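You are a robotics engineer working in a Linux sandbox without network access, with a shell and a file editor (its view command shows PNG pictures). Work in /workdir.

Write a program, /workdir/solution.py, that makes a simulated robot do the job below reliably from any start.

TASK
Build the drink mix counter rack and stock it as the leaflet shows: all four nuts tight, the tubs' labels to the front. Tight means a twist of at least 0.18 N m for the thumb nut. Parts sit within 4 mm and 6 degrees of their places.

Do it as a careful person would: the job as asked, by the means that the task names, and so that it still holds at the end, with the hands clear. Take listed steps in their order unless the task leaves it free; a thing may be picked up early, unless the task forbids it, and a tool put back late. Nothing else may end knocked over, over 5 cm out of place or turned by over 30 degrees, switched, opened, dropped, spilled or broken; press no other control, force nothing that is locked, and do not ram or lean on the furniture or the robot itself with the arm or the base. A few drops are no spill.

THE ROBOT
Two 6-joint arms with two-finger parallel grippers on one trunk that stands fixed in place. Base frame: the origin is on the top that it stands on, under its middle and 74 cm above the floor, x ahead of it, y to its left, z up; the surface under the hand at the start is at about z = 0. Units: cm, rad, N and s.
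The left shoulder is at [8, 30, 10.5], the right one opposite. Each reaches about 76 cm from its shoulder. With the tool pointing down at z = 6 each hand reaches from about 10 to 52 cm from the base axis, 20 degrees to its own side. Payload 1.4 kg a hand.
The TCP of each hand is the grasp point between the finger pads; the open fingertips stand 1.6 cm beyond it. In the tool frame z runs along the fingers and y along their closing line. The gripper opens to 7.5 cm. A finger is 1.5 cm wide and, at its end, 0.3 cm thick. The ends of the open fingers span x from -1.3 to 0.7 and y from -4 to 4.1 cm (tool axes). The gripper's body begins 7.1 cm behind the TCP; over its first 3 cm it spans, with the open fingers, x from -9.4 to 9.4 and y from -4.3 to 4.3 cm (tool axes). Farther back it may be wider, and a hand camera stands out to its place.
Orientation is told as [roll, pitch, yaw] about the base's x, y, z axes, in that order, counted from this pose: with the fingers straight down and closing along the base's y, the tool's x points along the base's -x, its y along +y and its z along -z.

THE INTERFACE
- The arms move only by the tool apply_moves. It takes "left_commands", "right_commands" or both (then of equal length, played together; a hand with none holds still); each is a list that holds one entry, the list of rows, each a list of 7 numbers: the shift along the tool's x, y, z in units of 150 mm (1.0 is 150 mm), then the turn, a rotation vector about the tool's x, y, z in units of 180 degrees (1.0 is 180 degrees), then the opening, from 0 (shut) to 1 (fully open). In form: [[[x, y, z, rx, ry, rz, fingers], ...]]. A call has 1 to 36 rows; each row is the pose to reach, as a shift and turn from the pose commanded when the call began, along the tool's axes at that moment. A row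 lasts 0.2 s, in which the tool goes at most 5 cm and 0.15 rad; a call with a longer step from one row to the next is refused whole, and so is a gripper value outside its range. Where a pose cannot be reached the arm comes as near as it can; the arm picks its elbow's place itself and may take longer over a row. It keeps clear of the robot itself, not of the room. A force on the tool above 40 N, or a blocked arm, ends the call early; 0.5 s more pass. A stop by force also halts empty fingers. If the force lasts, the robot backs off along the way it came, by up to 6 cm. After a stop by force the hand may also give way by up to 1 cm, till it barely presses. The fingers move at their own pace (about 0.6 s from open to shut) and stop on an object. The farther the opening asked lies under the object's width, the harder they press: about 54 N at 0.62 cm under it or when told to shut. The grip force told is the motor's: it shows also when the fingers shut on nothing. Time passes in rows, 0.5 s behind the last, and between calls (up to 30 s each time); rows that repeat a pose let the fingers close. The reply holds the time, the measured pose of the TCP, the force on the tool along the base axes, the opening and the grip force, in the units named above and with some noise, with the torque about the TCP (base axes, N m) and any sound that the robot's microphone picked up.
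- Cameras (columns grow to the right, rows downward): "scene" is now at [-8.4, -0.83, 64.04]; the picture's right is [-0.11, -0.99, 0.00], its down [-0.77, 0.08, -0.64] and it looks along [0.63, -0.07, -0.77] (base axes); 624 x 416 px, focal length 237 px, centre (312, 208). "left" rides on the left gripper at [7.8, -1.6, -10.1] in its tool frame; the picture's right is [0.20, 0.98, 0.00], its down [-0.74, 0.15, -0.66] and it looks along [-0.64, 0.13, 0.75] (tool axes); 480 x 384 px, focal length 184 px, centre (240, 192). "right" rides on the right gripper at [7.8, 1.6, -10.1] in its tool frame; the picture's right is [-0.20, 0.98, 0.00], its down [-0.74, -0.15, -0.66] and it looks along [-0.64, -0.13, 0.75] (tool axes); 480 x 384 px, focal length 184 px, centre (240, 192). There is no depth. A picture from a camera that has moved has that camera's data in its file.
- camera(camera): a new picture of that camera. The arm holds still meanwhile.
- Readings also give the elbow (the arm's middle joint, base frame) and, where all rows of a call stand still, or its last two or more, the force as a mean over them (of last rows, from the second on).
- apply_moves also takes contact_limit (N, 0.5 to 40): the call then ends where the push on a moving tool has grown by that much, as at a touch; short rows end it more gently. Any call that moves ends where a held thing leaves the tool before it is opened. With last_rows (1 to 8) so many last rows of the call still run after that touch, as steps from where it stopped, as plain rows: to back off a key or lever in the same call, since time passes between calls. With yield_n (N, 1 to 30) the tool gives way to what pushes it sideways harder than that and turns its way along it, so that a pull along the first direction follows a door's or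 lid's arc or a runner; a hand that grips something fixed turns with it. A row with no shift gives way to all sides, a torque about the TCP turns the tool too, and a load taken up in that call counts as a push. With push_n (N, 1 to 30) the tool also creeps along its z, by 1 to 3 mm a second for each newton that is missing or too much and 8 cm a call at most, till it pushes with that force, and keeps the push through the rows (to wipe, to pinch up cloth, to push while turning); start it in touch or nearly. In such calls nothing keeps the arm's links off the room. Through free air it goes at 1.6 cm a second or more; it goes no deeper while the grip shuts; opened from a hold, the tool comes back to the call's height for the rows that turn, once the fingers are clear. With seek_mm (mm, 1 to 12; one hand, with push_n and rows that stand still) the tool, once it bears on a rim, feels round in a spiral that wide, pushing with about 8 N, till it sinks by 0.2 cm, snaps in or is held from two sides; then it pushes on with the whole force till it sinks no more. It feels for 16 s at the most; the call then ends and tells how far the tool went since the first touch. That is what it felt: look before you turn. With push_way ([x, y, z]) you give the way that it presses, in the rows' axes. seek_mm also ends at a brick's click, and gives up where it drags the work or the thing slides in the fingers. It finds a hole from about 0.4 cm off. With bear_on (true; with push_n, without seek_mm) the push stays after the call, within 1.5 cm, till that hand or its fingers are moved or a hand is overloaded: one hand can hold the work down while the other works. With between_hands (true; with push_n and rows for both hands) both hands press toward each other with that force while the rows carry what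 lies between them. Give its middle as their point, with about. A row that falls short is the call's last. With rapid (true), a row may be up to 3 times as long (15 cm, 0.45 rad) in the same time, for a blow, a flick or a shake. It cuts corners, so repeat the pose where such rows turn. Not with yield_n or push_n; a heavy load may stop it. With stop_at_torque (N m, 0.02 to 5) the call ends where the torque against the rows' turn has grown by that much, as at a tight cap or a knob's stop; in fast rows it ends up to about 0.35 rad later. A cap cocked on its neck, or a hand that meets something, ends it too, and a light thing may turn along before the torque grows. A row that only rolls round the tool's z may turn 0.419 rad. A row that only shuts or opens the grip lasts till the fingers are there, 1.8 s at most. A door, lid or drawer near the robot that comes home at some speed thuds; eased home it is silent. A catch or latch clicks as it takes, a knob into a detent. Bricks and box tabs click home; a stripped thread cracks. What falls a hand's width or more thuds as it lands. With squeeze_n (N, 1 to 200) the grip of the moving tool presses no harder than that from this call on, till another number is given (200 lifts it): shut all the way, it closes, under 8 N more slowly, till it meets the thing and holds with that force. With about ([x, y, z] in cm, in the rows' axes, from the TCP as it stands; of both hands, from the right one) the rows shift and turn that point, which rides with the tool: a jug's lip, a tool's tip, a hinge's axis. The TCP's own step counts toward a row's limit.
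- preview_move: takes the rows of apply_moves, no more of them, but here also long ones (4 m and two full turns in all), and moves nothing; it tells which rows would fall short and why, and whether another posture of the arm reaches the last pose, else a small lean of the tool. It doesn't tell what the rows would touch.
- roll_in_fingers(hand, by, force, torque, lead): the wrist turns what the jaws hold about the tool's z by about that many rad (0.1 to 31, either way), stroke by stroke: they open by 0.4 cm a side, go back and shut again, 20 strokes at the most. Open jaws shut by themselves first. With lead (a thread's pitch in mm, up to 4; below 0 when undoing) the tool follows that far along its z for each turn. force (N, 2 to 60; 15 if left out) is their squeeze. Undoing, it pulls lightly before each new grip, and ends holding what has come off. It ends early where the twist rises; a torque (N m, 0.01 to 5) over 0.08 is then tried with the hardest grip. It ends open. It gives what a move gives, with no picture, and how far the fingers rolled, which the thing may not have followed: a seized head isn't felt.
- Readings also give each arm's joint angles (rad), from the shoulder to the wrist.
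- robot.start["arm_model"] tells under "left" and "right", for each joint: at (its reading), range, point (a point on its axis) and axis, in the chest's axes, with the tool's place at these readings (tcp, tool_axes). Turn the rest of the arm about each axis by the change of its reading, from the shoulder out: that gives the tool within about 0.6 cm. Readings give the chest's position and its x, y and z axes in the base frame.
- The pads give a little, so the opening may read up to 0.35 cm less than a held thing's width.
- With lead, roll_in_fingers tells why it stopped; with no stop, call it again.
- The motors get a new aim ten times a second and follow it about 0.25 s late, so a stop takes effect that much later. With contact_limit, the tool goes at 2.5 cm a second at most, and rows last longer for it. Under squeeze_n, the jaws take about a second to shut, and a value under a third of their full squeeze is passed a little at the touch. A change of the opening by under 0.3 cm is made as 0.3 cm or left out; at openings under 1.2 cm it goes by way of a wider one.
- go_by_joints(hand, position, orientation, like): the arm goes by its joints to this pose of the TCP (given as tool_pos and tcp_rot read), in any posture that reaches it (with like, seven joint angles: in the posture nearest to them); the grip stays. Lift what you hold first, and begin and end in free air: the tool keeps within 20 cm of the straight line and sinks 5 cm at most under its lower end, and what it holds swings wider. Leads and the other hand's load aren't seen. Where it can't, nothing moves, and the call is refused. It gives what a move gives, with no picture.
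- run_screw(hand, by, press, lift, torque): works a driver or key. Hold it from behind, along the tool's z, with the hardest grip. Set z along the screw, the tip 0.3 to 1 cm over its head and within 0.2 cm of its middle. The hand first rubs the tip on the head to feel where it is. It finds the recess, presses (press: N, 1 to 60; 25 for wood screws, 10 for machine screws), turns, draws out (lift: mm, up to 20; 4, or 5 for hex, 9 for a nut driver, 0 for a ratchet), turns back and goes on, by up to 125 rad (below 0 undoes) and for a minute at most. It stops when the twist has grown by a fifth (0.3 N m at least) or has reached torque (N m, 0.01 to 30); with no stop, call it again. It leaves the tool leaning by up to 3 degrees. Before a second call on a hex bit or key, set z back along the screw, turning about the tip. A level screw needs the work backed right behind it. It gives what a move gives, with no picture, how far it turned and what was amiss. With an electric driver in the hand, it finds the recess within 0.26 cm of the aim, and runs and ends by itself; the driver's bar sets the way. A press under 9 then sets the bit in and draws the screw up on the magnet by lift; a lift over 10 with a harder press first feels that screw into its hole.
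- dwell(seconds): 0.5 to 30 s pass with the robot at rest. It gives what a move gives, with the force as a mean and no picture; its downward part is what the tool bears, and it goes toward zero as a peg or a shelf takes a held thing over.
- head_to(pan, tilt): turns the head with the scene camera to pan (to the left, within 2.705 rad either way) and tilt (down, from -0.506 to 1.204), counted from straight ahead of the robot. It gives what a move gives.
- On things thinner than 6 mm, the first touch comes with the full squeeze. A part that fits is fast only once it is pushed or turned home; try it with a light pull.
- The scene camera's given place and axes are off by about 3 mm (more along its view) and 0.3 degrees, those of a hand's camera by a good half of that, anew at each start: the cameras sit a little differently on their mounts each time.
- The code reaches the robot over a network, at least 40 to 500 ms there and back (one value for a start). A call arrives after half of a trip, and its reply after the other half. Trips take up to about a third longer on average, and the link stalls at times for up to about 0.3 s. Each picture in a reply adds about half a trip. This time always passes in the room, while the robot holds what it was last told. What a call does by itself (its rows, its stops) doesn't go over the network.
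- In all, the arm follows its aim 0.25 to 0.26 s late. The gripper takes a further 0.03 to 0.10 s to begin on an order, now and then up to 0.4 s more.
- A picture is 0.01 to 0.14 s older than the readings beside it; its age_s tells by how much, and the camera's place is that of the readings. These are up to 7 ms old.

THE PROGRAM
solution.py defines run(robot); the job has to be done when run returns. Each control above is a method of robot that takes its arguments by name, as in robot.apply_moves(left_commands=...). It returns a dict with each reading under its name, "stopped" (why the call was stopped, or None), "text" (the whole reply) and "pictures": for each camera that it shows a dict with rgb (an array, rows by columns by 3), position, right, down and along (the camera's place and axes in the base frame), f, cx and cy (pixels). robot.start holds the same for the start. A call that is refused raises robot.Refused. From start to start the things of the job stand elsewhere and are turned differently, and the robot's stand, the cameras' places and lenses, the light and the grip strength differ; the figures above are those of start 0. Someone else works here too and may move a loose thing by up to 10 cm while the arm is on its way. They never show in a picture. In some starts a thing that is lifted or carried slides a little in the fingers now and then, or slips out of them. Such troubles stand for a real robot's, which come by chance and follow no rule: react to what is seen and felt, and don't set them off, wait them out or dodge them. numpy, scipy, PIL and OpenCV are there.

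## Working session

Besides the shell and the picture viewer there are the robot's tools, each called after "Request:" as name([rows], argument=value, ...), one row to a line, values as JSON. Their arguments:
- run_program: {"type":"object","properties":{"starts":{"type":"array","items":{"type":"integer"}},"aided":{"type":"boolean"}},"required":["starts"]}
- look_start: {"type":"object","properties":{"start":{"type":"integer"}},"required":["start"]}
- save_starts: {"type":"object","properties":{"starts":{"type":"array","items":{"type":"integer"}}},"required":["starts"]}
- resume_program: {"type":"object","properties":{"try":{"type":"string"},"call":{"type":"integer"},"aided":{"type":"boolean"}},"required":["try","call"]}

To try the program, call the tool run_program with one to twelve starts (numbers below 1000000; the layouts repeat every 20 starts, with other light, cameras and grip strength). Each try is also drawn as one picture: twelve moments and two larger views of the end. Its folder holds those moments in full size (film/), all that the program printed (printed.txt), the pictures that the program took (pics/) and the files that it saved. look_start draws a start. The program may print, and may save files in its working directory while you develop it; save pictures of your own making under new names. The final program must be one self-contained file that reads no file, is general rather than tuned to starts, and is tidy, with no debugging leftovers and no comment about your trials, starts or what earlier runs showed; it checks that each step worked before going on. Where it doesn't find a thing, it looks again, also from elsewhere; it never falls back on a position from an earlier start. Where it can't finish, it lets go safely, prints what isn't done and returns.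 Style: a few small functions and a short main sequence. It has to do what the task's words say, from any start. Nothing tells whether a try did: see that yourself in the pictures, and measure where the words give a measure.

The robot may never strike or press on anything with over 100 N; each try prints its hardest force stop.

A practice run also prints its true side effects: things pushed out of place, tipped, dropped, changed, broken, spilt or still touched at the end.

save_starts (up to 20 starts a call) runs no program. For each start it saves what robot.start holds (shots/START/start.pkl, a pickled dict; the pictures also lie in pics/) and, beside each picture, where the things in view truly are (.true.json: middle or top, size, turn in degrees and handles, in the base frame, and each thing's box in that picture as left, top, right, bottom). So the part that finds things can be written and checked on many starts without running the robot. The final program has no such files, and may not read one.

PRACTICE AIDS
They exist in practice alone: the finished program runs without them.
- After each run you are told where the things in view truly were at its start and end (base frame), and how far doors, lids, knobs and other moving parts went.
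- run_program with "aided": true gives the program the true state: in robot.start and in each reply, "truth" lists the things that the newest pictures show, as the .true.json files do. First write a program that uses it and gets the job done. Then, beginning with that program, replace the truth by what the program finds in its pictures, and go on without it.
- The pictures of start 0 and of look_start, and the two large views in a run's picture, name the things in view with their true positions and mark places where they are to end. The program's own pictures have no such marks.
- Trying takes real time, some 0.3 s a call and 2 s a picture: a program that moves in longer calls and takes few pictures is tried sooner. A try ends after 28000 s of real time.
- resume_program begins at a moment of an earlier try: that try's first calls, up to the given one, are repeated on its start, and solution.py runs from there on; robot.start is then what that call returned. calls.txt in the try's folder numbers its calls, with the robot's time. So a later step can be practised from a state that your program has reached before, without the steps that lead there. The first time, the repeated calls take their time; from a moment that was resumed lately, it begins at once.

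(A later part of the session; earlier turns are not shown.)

```bash
cd /workdir && wc -l src/*.py dev/*.py && cat tools/build.sh tools/ed.py
```

```text
   220 src/a_shapes.py
   356 src/b_belief.py
   322 src/c_arm.py
   230 src/d_world.py
   172 src/e_find.py
   293 src/f_handle.py
   167 src/g_steps.py
   168 src/h_build.py
   113 src/i_nuts.py
    65 src/j_tubs.py
    40 src/k_main.py
   146 dev/dev.py
    15 dev/x1.py
    16 dev/x2.py
    12 dev/x3.py
    14 dev/x4.py
    45 dev/x5.py
    15 dev/x6.py
    23 dev/x7.py
    15 dev/x8.py
  2447 total
#!/bin/bash
# build.sh [dev files...] -> solution.py
cd /workdir
cat src/[a-z]_*.py "$@" > solution.py
cp solution.py tools/sol.py
def sub(path, old, new):
    path = path if '/' in path else __import__('glob').glob(f'/workdir/src/{path}_*.py')[0]
    s = open(path).read()
    assert s.count(old) == 1, (path, s.count(old), old[:70])
    open(path, 'w').write(s.replace(old, new))
def cut(path, first, last, new):
    """Replaces from `first` up to (not including) `last` (None: the end)."""
    path = path if '/' in path else __import__('glob').glob(f'/workdir/src/{path}_*.py')[0]
    s = open(path).read()
    assert s.count(first) == 1, (path, s.count(first), first[:70])
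    i = s.index(first); j = s.index(last, i + 1) if last else len(s)
    open(path, 'w').write(s[:i] + new + s[j:])
```

```bash
cd /workdir && cat src/a_shapes.py src/b_belief.py
```

```text
"""Builds the drink mix counter rack and stocks it.

Lengths are in cm and angles in rad; a pose is a 4 x 4 matrix, a twist is (shift, turn). One Kalman filter holds
the calibration of arms and cameras and the poses of all parts; every picture updates it by the parts' edges.
"""
import itertools
from typing import NamedTuple

import cv2
import numpy as np
from scipy.ndimage import gaussian_filter1d
from scipy.sparse.csgraph import dijkstra
from scipy.spatial import KDTree
from scipy.spatial.distance import cdist
from scipy.spatial.transform import Rotation

DEG = np.pi / 180
RANDOM = np.random.default_rng(0)
norm = np.linalg.norm


class Trouble(Exception):
    """A step did not work."""


# ---------------------------------------------------------------- poses

def pose(axes=np.eye(3), place=(0, 0, 0)):
    T = np.eye(4)
    T[:3, :3], T[:3, 3] = axes, place
    return T


def shift(x=0, y=0, z=0):
    return pose(place=(x, y, z))


def turn(x=0, y=0, z=0):
    return pose(Rotation.from_rotvec([x, y, z]).as_matrix())


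def planar(x, y, yaw, z=0):
    return shift(x, y, z) @ turn(z=yaw)


def inv(T):
    return pose(T[:3, :3].T, -T[:3, :3].T @ T[:3, 3])


def carry(T, points):
    return np.asarray(points, float) @ T[:3, :3].T + T[:3, 3]


def from_twist(v):
    return shift(*v[:3]) @ turn(*v[3:])


def to_twist(T):
    return np.r_[T[:3, 3], Rotation.from_matrix(T[:3, :3]).as_rotvec()]


def between(A, B, part):
    return A @ from_twist(part * to_twist(inv(A) @ B))


def cross_matrix(v):
    return np.cross(np.eye(3), v)


def adjoint(T):
    """Turns a twist in T's axes into one in the outer frame."""
    R = T[:3, :3]
    return np.block([[R, cross_matrix(T[:3, 3]) @ R], [np.zeros((3, 3)), R]])


def yaw_of(T):
    return np.arctan2(T[1, 0], T[0, 0])


def lean_of(T):
    return np.arccos(np.clip(T[2, 2], -1, 1))


def wrap(angle):
    return (angle + np.pi) % (2 * np.pi) - np.pi


def spread(cm, degrees):
    """Six standard deviations from one or three for the shift and one or three for the turn."""
    return np.r_[np.broadcast_to(cm, 3), np.broadcast_to(degrees, 3) * DEG]


DOWN = pose(np.diag([-1.0, 1, -1]))


def pointing(place, yaw, pitch=0.0, roll=0.0):
    """A tool pose: fingers down, the camera's side away from `yaw`, tips swung toward `yaw` by `pitch`."""
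    return shift(*place) @ turn(z=yaw) @ turn(x=roll) @ turn(y=-pitch) @ DOWN


# ---------------------------------------------------------------- the parts' shapes

class Shape:
    """Boxes (x, y, z ranges), upright rounds (x, y, radius, bottom, top) and hole rims (x, y, radius, z)."""

    def __init__(self, boxes=(), rounds=(), rims=(), spacing=1.6):
        boxes = np.array(boxes, float).reshape(-1, 3, 2)
        self.low, self.high = boxes.min(2), boxes.max(2)
        self.rounds, self.round = list(rounds), not len(boxes)
        blocks = [(*(low + high) / 2, *(high - low) / 2, 0) for low, high in zip(self.low, self.high)]
        blocks += [(x, y, (bottom + top) / 2, 0, 0, (top - bottom) / 2, r) for x, y, r, bottom, top in rounds]
        self.blocks = np.float32(blocks).T[..., None].copy()
        circles = [*rims, *[(x, y, r, z) for x, y, r, *ends in rounds if r > 0.5 for z in ends]]
        pieces = [*self.box_edges(), *[piece for circle in circles for piece in self.circle_edges(*circle)]]
        self.middles, self.halves = np.array(pieces).transpose(1, 0, 2)
        self.points = self.filling(spacing)
        self.centre = (self.middles.min(0) + self.middles.max(0)) / 2
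        self.radius = norm(self.middles - self.centre, axis=1).max() + 0.5

    def box_edges(self):
        """Short pieces (middle, half vector) of those box edges that are edges of the whole."""
        for low, high, axis in [(l, h, a) for l, h in zip(self.low, self.high) for a in range(3)]:
            along, u, v = np.roll(np.eye(3), -axis, 0)
            size = high - low
            count = max(1, round(size[axis]))
            half = along * size / count / 2
            around = np.array([[t * half + 0.02 * (i * u + j * v) for i in (-1, 1) for j in (-1, 1)]
                               for t in (-0.7, 0.7)])
            for i, j, k in itertools.product((0, 1), (0, 1), range(count)):
                middle = low + size * (i * u + j * v) + half * (2 * k + 1)
                probes = (middle + around)[:, :, None]
                filled = ((probes > self.low) & (probes < self.high)).all(3).any(2).sum(1)
                if (filled % 2).all():
                    yield middle, half

    @staticmethod
    def circle_edges(x, y, r, z):
        count = 24 if r > 1 else 12
        for a in np.arange(count) * 2 * np.pi / count:
            yield (x + r * np.cos(a), y + r * np.sin(a), z), np.array([-np.sin(a), np.cos(a), 0]) * r * np.pi / count

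    def edges(self, eye):
        """All edge pieces, with the rounds' outlines as they show from the eye."""
        middles, halves = [self.middles], [self.halves]
        for x, y, r, bottom, top in self.rounds:
            away = eye[:2] - (x, y)
            sides = np.arctan2(away[1], away[0]) + np.array([-1, 1]) * np.arccos(min(1, r / norm(away)))
            count = max(2, round(top - bottom + 1))
            heights = bottom + (np.arange(count) + 0.5) / count * (top - bottom)
            middles.append([(x + r * np.cos(a), y + r * np.sin(a), z) for a in sides for z in heights])
            halves.append([(0, 0, (top - bottom) / count / 2)] * (2 * count))
        return np.concatenate(middles), np.concatenate(halves)

    def hides(self, eye, points, skin=0.015):
        """Which points the shape hides from the eye."""
        rays = points - eye
        rays[abs(rays) < 1e-9] = 1e-9
        a, b = (self.low + skin - eye) / rays[:, None], (self.high - skin - eye) / rays[:, None]
        enter, leave = np.minimum(a, b).max(2), np.maximum(a, b).min(2)
        hidden = ((enter < leave) & (enter < 1) & (leave > 0)).any(1)
        for x, y, r, bottom, top in self.rounds:
            start = eye[:2] - (x, y)
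            square, mixed = (rays[:, :2] ** 2).sum(1), rays[:, :2] @ start
            root = np.sqrt(np.maximum(mixed ** 2 - square * (start @ start - (r - 2 * skin) ** 2), 0))
            a, b = (bottom + skin - eye[2]) / rays[:, 2], (top - skin - eye[2]) / rays[:, 2]
            enter = np.maximum((-mixed - root) / square, np.minimum(a, b))
            leave = np.minimum((-mixed + root) / square, np.maximum(a, b))
            hidden |= (enter < leave) & (enter < 1) & (leave > 0)
        return hidden

    def distance(self, points):
        """From each point to the shape; below zero inside."""
        def combined(a, b):
            return np.sqrt(np.maximum(a, 0) ** 2 + np.maximum(b, 0) ** 2) + np.minimum(np.maximum(a, b), 0)

        x, y, z = abs(np.float32(points.T)[:, None] - self.blocks[:3]) - self.blocks[3:6]
        return combined(combined(x, y) - self.blocks[6], z).min(0)

    def filling(self, spacing):
        """Points that stand for the shape when it is moved among others."""
        grids = [itertools.product(*[np.linspace(a, b, int((b - a) / spacing) + 2) for a, b in zip(low, high)])
                 for low, high in zip(self.low, self.high)]
        points = np.array([*itertools.chain(*grids), *self.middles, *[(x, y, z) for x, y, _, _, z in self.rounds]])
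        return points[np.unique(np.round(points / spacing * 1.3), axis=0, return_index=True)[1]]


# The rack's axes: x across it, y from the orange front edge to the back, z up. Origins lie in the bottom faces.
SPAN = 10.7
PLATE, CHANNEL_TOP, CHANNEL_Y = 1.0, 2.6, 0.28
STEPS = {"lower": (-4.8, 3.6), "upper": (2.62, 10.2)}
STUD = 1.7
SLOT_Y, SLOT_BOTTOM, POST_TOP = 7.62, 16.7, 19.4
SHELF_FLOOR, POCKET = 0.4, 5.35
NOTCH, SIGN_HEIGHT = 1.2, 7.2
NUT_HEIGHT, TUB_HEIGHT = 1.5, 6.2
BAR = (-0.59, 0.59)

SHAPES = {
    "base": Shape([[(-12.5, 12.5), (-9.25, 9.75), (0, PLATE)], [(-12.35, 12.35), (-9.75, -9.25), (0, PLATE)]]
                  + [[(x + side * 0.77, x + side * 1.05), (-8.7, 9.25), (0.5, CHANNEL_TOP)]
                     for x in (-SPAN, SPAN) for side in (-1, 1)]
                  + [[(x - 1.05, x + 1.05), ends, (0.5, CHANNEL_TOP)]
                     for x in (-SPAN, SPAN) for ends in ((-8.7, -8.4), (8.95, 9.25))]),
    "frame": Shape([[BAR, (-8.5, 8.5), (0, 1.8)], [BAR, (-8.5, 1.12), (0, STEPS["lower"][1])],
                    [BAR, (-0.68, 1.12), (0, STEPS["upper"][1])], [BAR, (-0.68, 8.5), (8.42, STEPS["upper"][1])],
                    [BAR, (6.74, 8.5), (0, SLOT_BOTTOM)], [BAR, (6.74, SLOT_Y - 0.24), (0, POST_TOP)],
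                    [BAR, (SLOT_Y + 0.24, 8.5), (0, POST_TOP)]],
                   rounds=[(0, y, 0.27, z, z + STUD) for y, z in STEPS.values()]),
    "shelf": Shape([[(-12.5, 12.5), (-2.8, 2.8), (0, SHELF_FLOOR)]]
                   + [[(-8.46, 8.46), (side * 2.45, side * 2.8), (0, 1.79)] for side in (-1, 1)]
                   + [[(x - 0.14, x + 0.14), (-2.7, 2.7), (0, 1.2)] for x in (-7.95, -2.74, 2.74, 7.95)],
                   rims=[(x, 0, 0.36, SHELF_FLOOR) for x in (-SPAN, SPAN)]),
    "sign": Shape([[(-12.5, 12.5), (-0.19, 0.19), (NOTCH, SIGN_HEIGHT)],
                   [(-9.92, 9.92), (-0.19, 0.19), (0, SIGN_HEIGHT)]]),
    "nut": Shape(rounds=[(0, 0, 1.27, 0.51, NUT_HEIGHT), (0, 0, 0.69, 0, 0.51)], rims=[(0, 0, 0.28, NUT_HEIGHT)]),
    "tub": Shape(rounds=[(0, 0, 2.02, 0, 4.44), (0, 0, 2.13, 4.44, TUB_HEIGHT)]),
    "holder": Shape([[(-7.05, 7.05), (-9.5, 9.5), (0, 0.9)]]
                    + [[(x + side * gap, x + side * (gap + 0.58)), (-8.35, 8.35), (0, 2.58)]
                       for x, gap in ((-5.22, 0.4), (0, 0.8), (5.22, 0.8)) for side in (-1, 1)]),
}


# ---------------------------------------------------------------- what is known, and how well

class Belief:
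    """The filter's covariance. Each member keeps its own mean, and has `slots`, `mean` and `nudge`."""

    def __init__(self):
        self.cov = np.zeros((0, 0))
        self.members = []

    def join(self, member, sigma):
        first = len(self.cov)
        self.cov = np.pad(self.cov, (0, len(sigma)))
        self.members.append(member)
        slots = np.arange(first, len(self.cov))
        self.loosen(slots, sigma)
        return slots

    def loosen(self, slots, sigma, keep=1.0):
        self.cov[slots] *= np.reshape(keep, (-1, 1))
        self.cov[:, slots] *= keep
        self.cov[slots, slots] += np.square(sigma)

    def means(self):
        return [member.mean for member in self.members]

    def set_means(self, means, change=None):
        for member, mean in zip(self.members, means):
            member.mean = mean
            if change is not None:
                member.nudge(change[member.slots])

    def measure(self, H, surprise, sigma):
        gain = self.cov @ H.T @ np.linalg.inv(H @ self.cov @ H.T + np.diag(np.square(sigma)))
        self.set_means(self.means(), gain @ surprise)
        self.shrink(gain @ H @ self.cov)

    def shrink(self, amount):
        self.cov -= (amount + amount.T) / 2


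class Thing:
    """A part, whose pose is kept in its parent's frame: the table's (None), a hand's or another part's."""

    def __init__(self, belief, kind, local, play, parent=None, flavour=None):
        self.belief, self.kind, self.flavour, self.parent = belief, kind, flavour, parent
        self.shape, self.mean, self.play = SHAPES[kind], local, play
        self.slots = belief.join(self, play)
        self.placed, self.missing, self.clues = False, True, 0.0

    def __str__(self):
        return f"{self.flavour} {self.kind}" if self.flavour else self.kind

    @property
    def lost(self):
        return self.missing or isinstance(self.parent, Thing) and self.parent.lost

    def nudge(self, change):
        if change.any():
            self.mean = self.mean @ from_twist(change)

    def pose(self):
        return self.parent.pose() @ self.mean if self.parent else self.mean

    def place(self):
        return self.pose()[:3, 3]

    def jacobian(self):
        J = self.parent.jacobian() if self.parent else np.zeros((6, len(self.belief.cov)))
        J[:, self.slots] += adjoint(self.pose())
        return J

    def relative_jacobian(self, other):
        """How this part's twist against another member, in its own axes, hangs on the filter's state."""
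        return adjoint(inv(self.pose())) @ (self.jacobian() - (other.jacobian() if other else 0))

    def doubt(self):
        """How unsure its place in its parent is, in cm."""
        variances = np.diag(self.belief.cov)[self.slots]
        return np.sqrt(variances[:3].sum() + variances[3:].sum() * self.shape.radius ** 2 * (not self.shape.round))

    def rides_on(self, other):
        return self is other or isinstance(self.parent, Thing) and self.parent.rides_on(other) or self.parent is other

    def attach(self, parent):
        change = np.eye(len(self.belief.cov))
        change[self.slots] = self.relative_jacobian(parent)
        self.belief.cov = change @ self.belief.cov @ change.T
        self.mean = inv(parent.pose()) @ self.pose() if parent else self.pose()
        self.parent = parent

    def clasp(self, arm, grasp, play):
        """The fingers have shut on it, which centres it between them and squares its flat faces."""
        self.attach(arm)
        self.play = play
        self.loosen(play)
        H = np.zeros((6, len(self.belief.cov)))
        H[:, self.slots] = adjoint(inv(grasp))
        rows = [1] if self.shape.round else [1, 3, 5]
        self.belief.measure(H[rows], -to_twist(self.mean @ grasp)[rows], spread(0.05, 0.5)[rows])

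    def loosen(self, sigma):
        """It may have moved: about the fingers' pads if it is held, else about its own origin."""
        root = (adjoint(inv(self.mean)) if isinstance(self.parent, Arm) else np.eye(6)) * sigma
        self.belief.cov[np.ix_(self.slots, self.slots)] += root @ root.T

    def put(self, parent, local, sigma):
        """Forgets where it was."""
        self.parent, self.mean = parent, local
        self.belief.loosen(self.slots, sigma, keep=0.0)

    def pin(self, local, sigma):
        """Tells the filter where it must lie; a sigma may be huge where nothing is known."""
        H = np.zeros((6, len(self.belief.cov)))
        H[:, self.slots] = np.eye(6)
        self.belief.measure(H, to_twist(inv(self.mean) @ local), sigma)


class Head:
    """The scene camera, a little off its given pose."""
    side = "scene"

    def __init__(self, belief):
        self.belief, self.mean, self.given = belief, np.zeros(6), np.eye(4)
        self.slots = belief.join(self, spread((0.3, 0.3, 0.5), 0.3))

    def nudge(self, change):
        self.mean = self.mean + change

    def view(self, picture):
        self.given = given_pose(picture)
        return View(picture, self)

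    def camera_pose(self):
        return self.given @ from_twist(self.mean)

    def camera_jacobian(self):
        J = np.zeros((6, len(self.belief.cov)))
        J[:, self.slots] = adjoint(self.camera_pose())
        return J


# ---------------------------------------------------------------- pictures

FITS = 0.55


def given_pose(picture):
    axes = Rotation.from_matrix(np.array([picture["right"], picture["down"], picture["along"]]).T)
    return pose(axes.as_matrix(), picture["position"])


class Lens:
    def __init__(self, picture):
        self.focal = picture["f"]
        self.centre = np.array([picture["cx"], picture["cy"]]) - 0.5
        self.height, self.width = picture["rgb"].shape[:2]

    def project(self, points):
        return points[..., :2] / np.maximum(points[..., 2:], 0.5) * self.focal + self.centre

    def rays(self, pixels):
        pixels = np.atleast_2d(pixels)
        return np.c_[(pixels - self.centre) / self.focal, np.ones(len(pixels))]

    def index(self, pixels):
        whole = np.rint(pixels).astype(int)
        return np.clip(whole[..., 1], 0, self.height - 1), np.clip(whole[..., 0], 0, self.width - 1)

    def open_part(self, hulls=()):
        """A mask of the picture without its border and without the hulls (points in the camera's frame)."""
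        mask = np.zeros((self.height, self.width), np.uint8)
        for hull in hulls:
            cv2.fillConvexPoly(mask, cv2.convexHull(np.rint(self.project(hull)).astype(np.int32)), 1)
        mask = cv2.dilate(mask, np.ones((7, 7)))
        mask[:3] = mask[-3:] = mask[:, :3] = mask[:, -3:] = 1
        return mask == 0


class View(Lens):
    """A picture, ready for looking up edges."""
    BINS = 12

    def __init__(self, picture, owner, hulls=()):
        super().__init__(picture)
        self.owner, self.free, self.rgb = owner, self.open_part(hulls), picture["rgb"]
        self.smooth = cv2.GaussianBlur(self.rgb.astype(np.float32), (0, 0), 0.6)
        gain = 19 / (cv2.GaussianBlur(self.smooth.mean(2), (0, 0), 4)[..., None] + 50)
        self.slope_x, self.slope_y = cv2.Sobel(self.smooth, -1, 1, 0) * gain, cv2.Sobel(self.smooth, -1, 0, 1) * gain
        self.edge_maps = None

    def edge_distance(self, pixels, tangents):
        """How far each pixel lies from an edge that runs along its tangent."""
        if self.edge_maps is None:
            x, y = self.slope_x, self.slope_y
            xx, xy, yy = (cv2.GaussianBlur((a * b).mean(2), (0, 0), 0.7) for a, b in ((x, x), (x, y), (y, y)))
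            angle, size = np.arctan2(2 * xy, xx - yy) / 2, 10 * np.sqrt(np.hypot(xx - yy, 2 * xy))
            edges = cv2.Canny((size * np.cos(angle)).astype(np.int16), (size * np.sin(angle)).astype(np.int16),
                              30, 60, L2gradient=True) > 0
            alike = [edges & self.free & (abs(np.sin(angle - k * np.pi / self.BINS)) < 0.25) for k in range(self.BINS)]
            self.edge_maps = np.array([cv2.distanceTransform(np.uint8(~e), cv2.DIST_L2, 3) for e in alike])
        bins = np.rint(np.arctan2(tangents[..., 0], -tangents[..., 1]) * self.BINS / np.pi).astype(int) % self.BINS
        return self.edge_maps[(bins, *self.index(pixels))]

    def mismatch(self, pixels, tangents, cap):
        """From 0 to 1: how badly each set of edge pieces (the last axis) fits the picture."""
        cost = np.minimum(self.edge_distance(pixels, tangents) / cap, 1)
        return np.where(self.free[self.index(pixels)], cost, 0.65).mean(-1)

    def nearest_edges(self, pixels, tangents, reach):
        """For each edge piece: its normal, the way along that to an edge of the picture, and a weight."""
        normals = np.c_[-tangents[:, 1], tangents[:, 0]] / norm(tangents, axis=1)[:, None]
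        steps = np.arange(-reach - 0.5, reach + 0.6, 0.5)
        probes = (pixels[:, None, None] + steps[:, None, None] * normals[:, None, None]
                  + np.array([[-0.75], [-0.25], [0.25], [0.75]]) * tangents[:, None, None])
        probes = probes.astype(np.float32).reshape(len(pixels), -1, 2)
        slope = sum(cv2.remap(part, probes, None, cv2.INTER_CUBIC) * normals[:, k, None, None]
                    for k, part in enumerate((self.slope_x, self.slope_y)))
        size = np.sqrt((slope.reshape(len(pixels), -1, 4, 3).mean(2) ** 2).mean(2))
        before, at, after = size[:, :-2], size[:, 1:-1], size[:, 2:]
        merit = (at > before) * (at >= after) * (at > 2.5) * at / (at + 12) * np.exp(-1.5 * (steps[1:-1] / reach) ** 2)
        best = np.arange(len(pixels)), merit.argmax(1)
        found = merit[best] > 0
        bend = np.minimum(before[best] - 2 * at[best] + after[best], -1e-6)
        way = steps[best[1] + 1] + 0.25 * (before[best] - after[best]) / bend
        return normals, way * found, found * at[best] / (at[best] + 8)


def hidden(eye, points, solids, balls):
    """Which points lie behind one of the solids (shape, pose) or balls (x, y, z, radius)."""
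    rays = points - eye
    length = norm(rays, axis=1)
    centres = np.r_[balls[:, :3], np.reshape([carry(T, shape.centre) for shape, T in solids], (-1, 3))] - eye
    radii = np.r_[balls[:, 3], [shape.radius for shape, _ in solids]]
    along = np.clip(rays @ centres.T / length[:, None], 0, length[:, None])
    pierced = (centres ** 2).sum(1) - 2 * along * (rays @ centres.T) / length[:, None] + along ** 2 < radii ** 2
    result = pierced[:, :len(balls)].any(1)
    for (shape, T), near in zip(solids, pierced[:, len(balls):].T):
        near = near & ~result
        if near.any():
            result[near] = shape.hides(carry(inv(T), eye), carry(inv(T), points[near]))
    return result


class Sighting:
    """The edge pieces of one part that a view should show."""

    def __init__(self, view, thing, solids, balls):
        self.view, self.thing = view, thing
        T, eye = thing.pose(), view.owner.camera_pose()[:3, 3]
        self.middles, self.halves = thing.shape.edges(carry(inv(T), eye))
        self.update()
        shown = view.free[view.index(self.pixels)] & (self.points[:, 2] > 3) & (norm(self.tangents, axis=1) > 0.4)
        if shown.any():
            shown[shown] = ~hidden(eye, carry(T, self.middles[shown]), solids, balls)
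        self.middles, self.halves, self.count = self.middles[shown], self.halves[shown], shown.sum()
        self.update()
        self.quality, self.fits = 0.0, False

    def update(self):
        """Projects the pieces, and finds how their pixels go with a twist of the part."""
        M = inv(self.view.owner.camera_pose()) @ self.thing.pose()
        self.points = carry(M, self.middles)
        self.pixels = self.view.project(self.points)
        self.tangents = self.view.project(carry(M, self.middles + self.halves)) - self.pixels
        depth = np.maximum(self.points[:, 2], 0.5)[:, None, None]
        by_shift = (M[:2, :3] - self.points[:, :2, None] / depth * M[2, :3]) * self.view.focal / depth
        self.flow = np.concatenate([by_shift, np.cross(self.middles[:, None], by_shift)], axis=2)

    def by_state(self):
        return adjoint(inv(self.thing.pose())) @ (self.thing.jacobian() - self.view.owner.camera_jacobian())

    def plain(self):
        """Whether enough of the part shows, and near enough, to tell where it has gone."""
        return self.count > 0.3 * len(self.thing.shape.middles) and norm(self.points, axis=1).mean() < 45

    def slop(self):
        """The error that all pieces share, however many there are."""
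        cm = 0.005 + 0.25 * norm(self.points, axis=1).mean() / self.view.focal
        return spread(cm, cm / self.thing.shape.radius / DEG)

    def doubt(self):
        """The expected error of the projection, in pixels."""
        H = self.by_state()
        return np.sqrt(np.einsum("nij,jk,nik->n", self.flow, H @ self.thing.belief.cov @ H.T, self.flow).mean())


def anneal(cost, samples, sigma, cap, rounds=7, crowd=1500):
    """Narrows the samples down to the one of least cost(samples, cap); cap is in pixels and shrinks."""
    for k in range(rounds):
        best = samples[np.argsort(cost(samples, max(2.5, cap * 0.72 ** k)))[:crowd // 40]]
        noise = RANDOM.normal(size=(crowd, len(sigma))) * sigma * 0.35 * 0.66 ** k
        samples = np.r_[best, best[RANDOM.integers(len(best), size=crowd)] + noise]
    return best[0]


def coarse_fit(belief, sightings):
    """The likely change of state that lays the sightings best on the picture's edges."""
    view, H = sightings[0].view, np.vstack([s.by_state() for s in sightings])
    values, vectors = np.linalg.eigh(H @ belief.cov @ H.T)
    useful = values > 1e-10
    root = vectors[:, useful] * np.sqrt(values[useful])
    flow = np.concatenate([s.flow @ root[6 * k:6 * k + 6] for k, s in enumerate(sightings)])
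    some = RANDOM.permutation(len(flow))[:160]
    pixels, tangents = (np.concatenate([getattr(s, name) for s in sightings])[some] for name in ("pixels", "tangents"))
    left, sizes, right = np.linalg.svd(flow[some].reshape(-1, root.shape[1]), full_matrices=False)
    modes = (left * sizes)[:, :7].T

    def cost(z, cap):
        return view.mismatch(pixels + (z @ modes).reshape(len(z), -1, 2), tangents, cap) + 0.003 * (z ** 2).sum(1)

    sigma = np.ones(len(modes))
    z = anneal(cost, RANDOM.normal(size=(5000, len(modes))) * 1.3, sigma, min(14, 2 + sizes[0] / np.sqrt(len(some))))
    return belief.cov @ H.T @ (vectors[:, useful] / np.sqrt(values[useful])) @ right[:7].T @ z


def fit(belief, sight, things, needed=FITS):
    """Updates the filter by the edges of these things, if they show where they may be. `sight` makes a Sighting."""
    before, change = belief.means(), np.zeros(len(belief.cov))
    sightings = [s for s in map(sight, things) if s.count >= 10]
    if sightings and np.mean([s.doubt() for s in sightings]) > 1.3:
        change = coarse_fit(belief, sightings)
    for stage, reach in enumerate((3, 3, 2, 2, 1.5, 1.5)):
        belief.set_means(before, change)
        if stage in (0, 3):
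            sightings = [s for s in map(sight, things) if s.count >= 10]
        if not sightings:
            break
        for s in sightings:
            s.update()
        H = np.vstack([s.by_state() for s in sightings])
        slop = np.diag(np.concatenate([s.slop() for s in sightings]) ** 2)
        prior, so_far = H @ belief.cov @ H.T + slop, H @ change
        edges = [s.view.nearest_edges(s.pixels, s.tangents, reach) for s in sightings]
        step = np.zeros(len(H))
        for _ in range(4):
            information, pull = np.zeros_like(prior), np.zeros(len(H))
            for k, (s, (normals, way, weight)) in enumerate(zip(sightings, edges)):
                own, J = slice(6 * k, 6 * k + 6), np.einsum("ni,nij->nj", normals, s.flow)
                miss = way - J @ step[own]
                s.quality = np.mean((weight > 0) & (abs(miss) < 0.8))
                weight = 1.5 * weight / (1 + (miss / (0.3 * reach)) ** 2) * (stage < 3 or s.quality > 0.9 * needed)
                information[own, own], pull[own] = J.T * weight @ J, J.T * weight @ way
            blend = np.linalg.inv(np.eye(len(H)) + information @ prior)
            force = blend @ (pull + information @ so_far)
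            step = prior @ force - so_far
        change = belief.cov @ H.T @ force
    if sum(s.count for s in sightings if s.quality >= needed) > 0.4 * sum(s.count for s in sightings):
        belief.set_means(before, change)
        belief.shrink(belief.cov @ H.T @ blend @ information @ H @ belief.cov)
        for s in sightings:
            s.fits = s.quality >= needed
    else:
        belief.set_means(before)
    return {s.thing: s for s in sightings}
```

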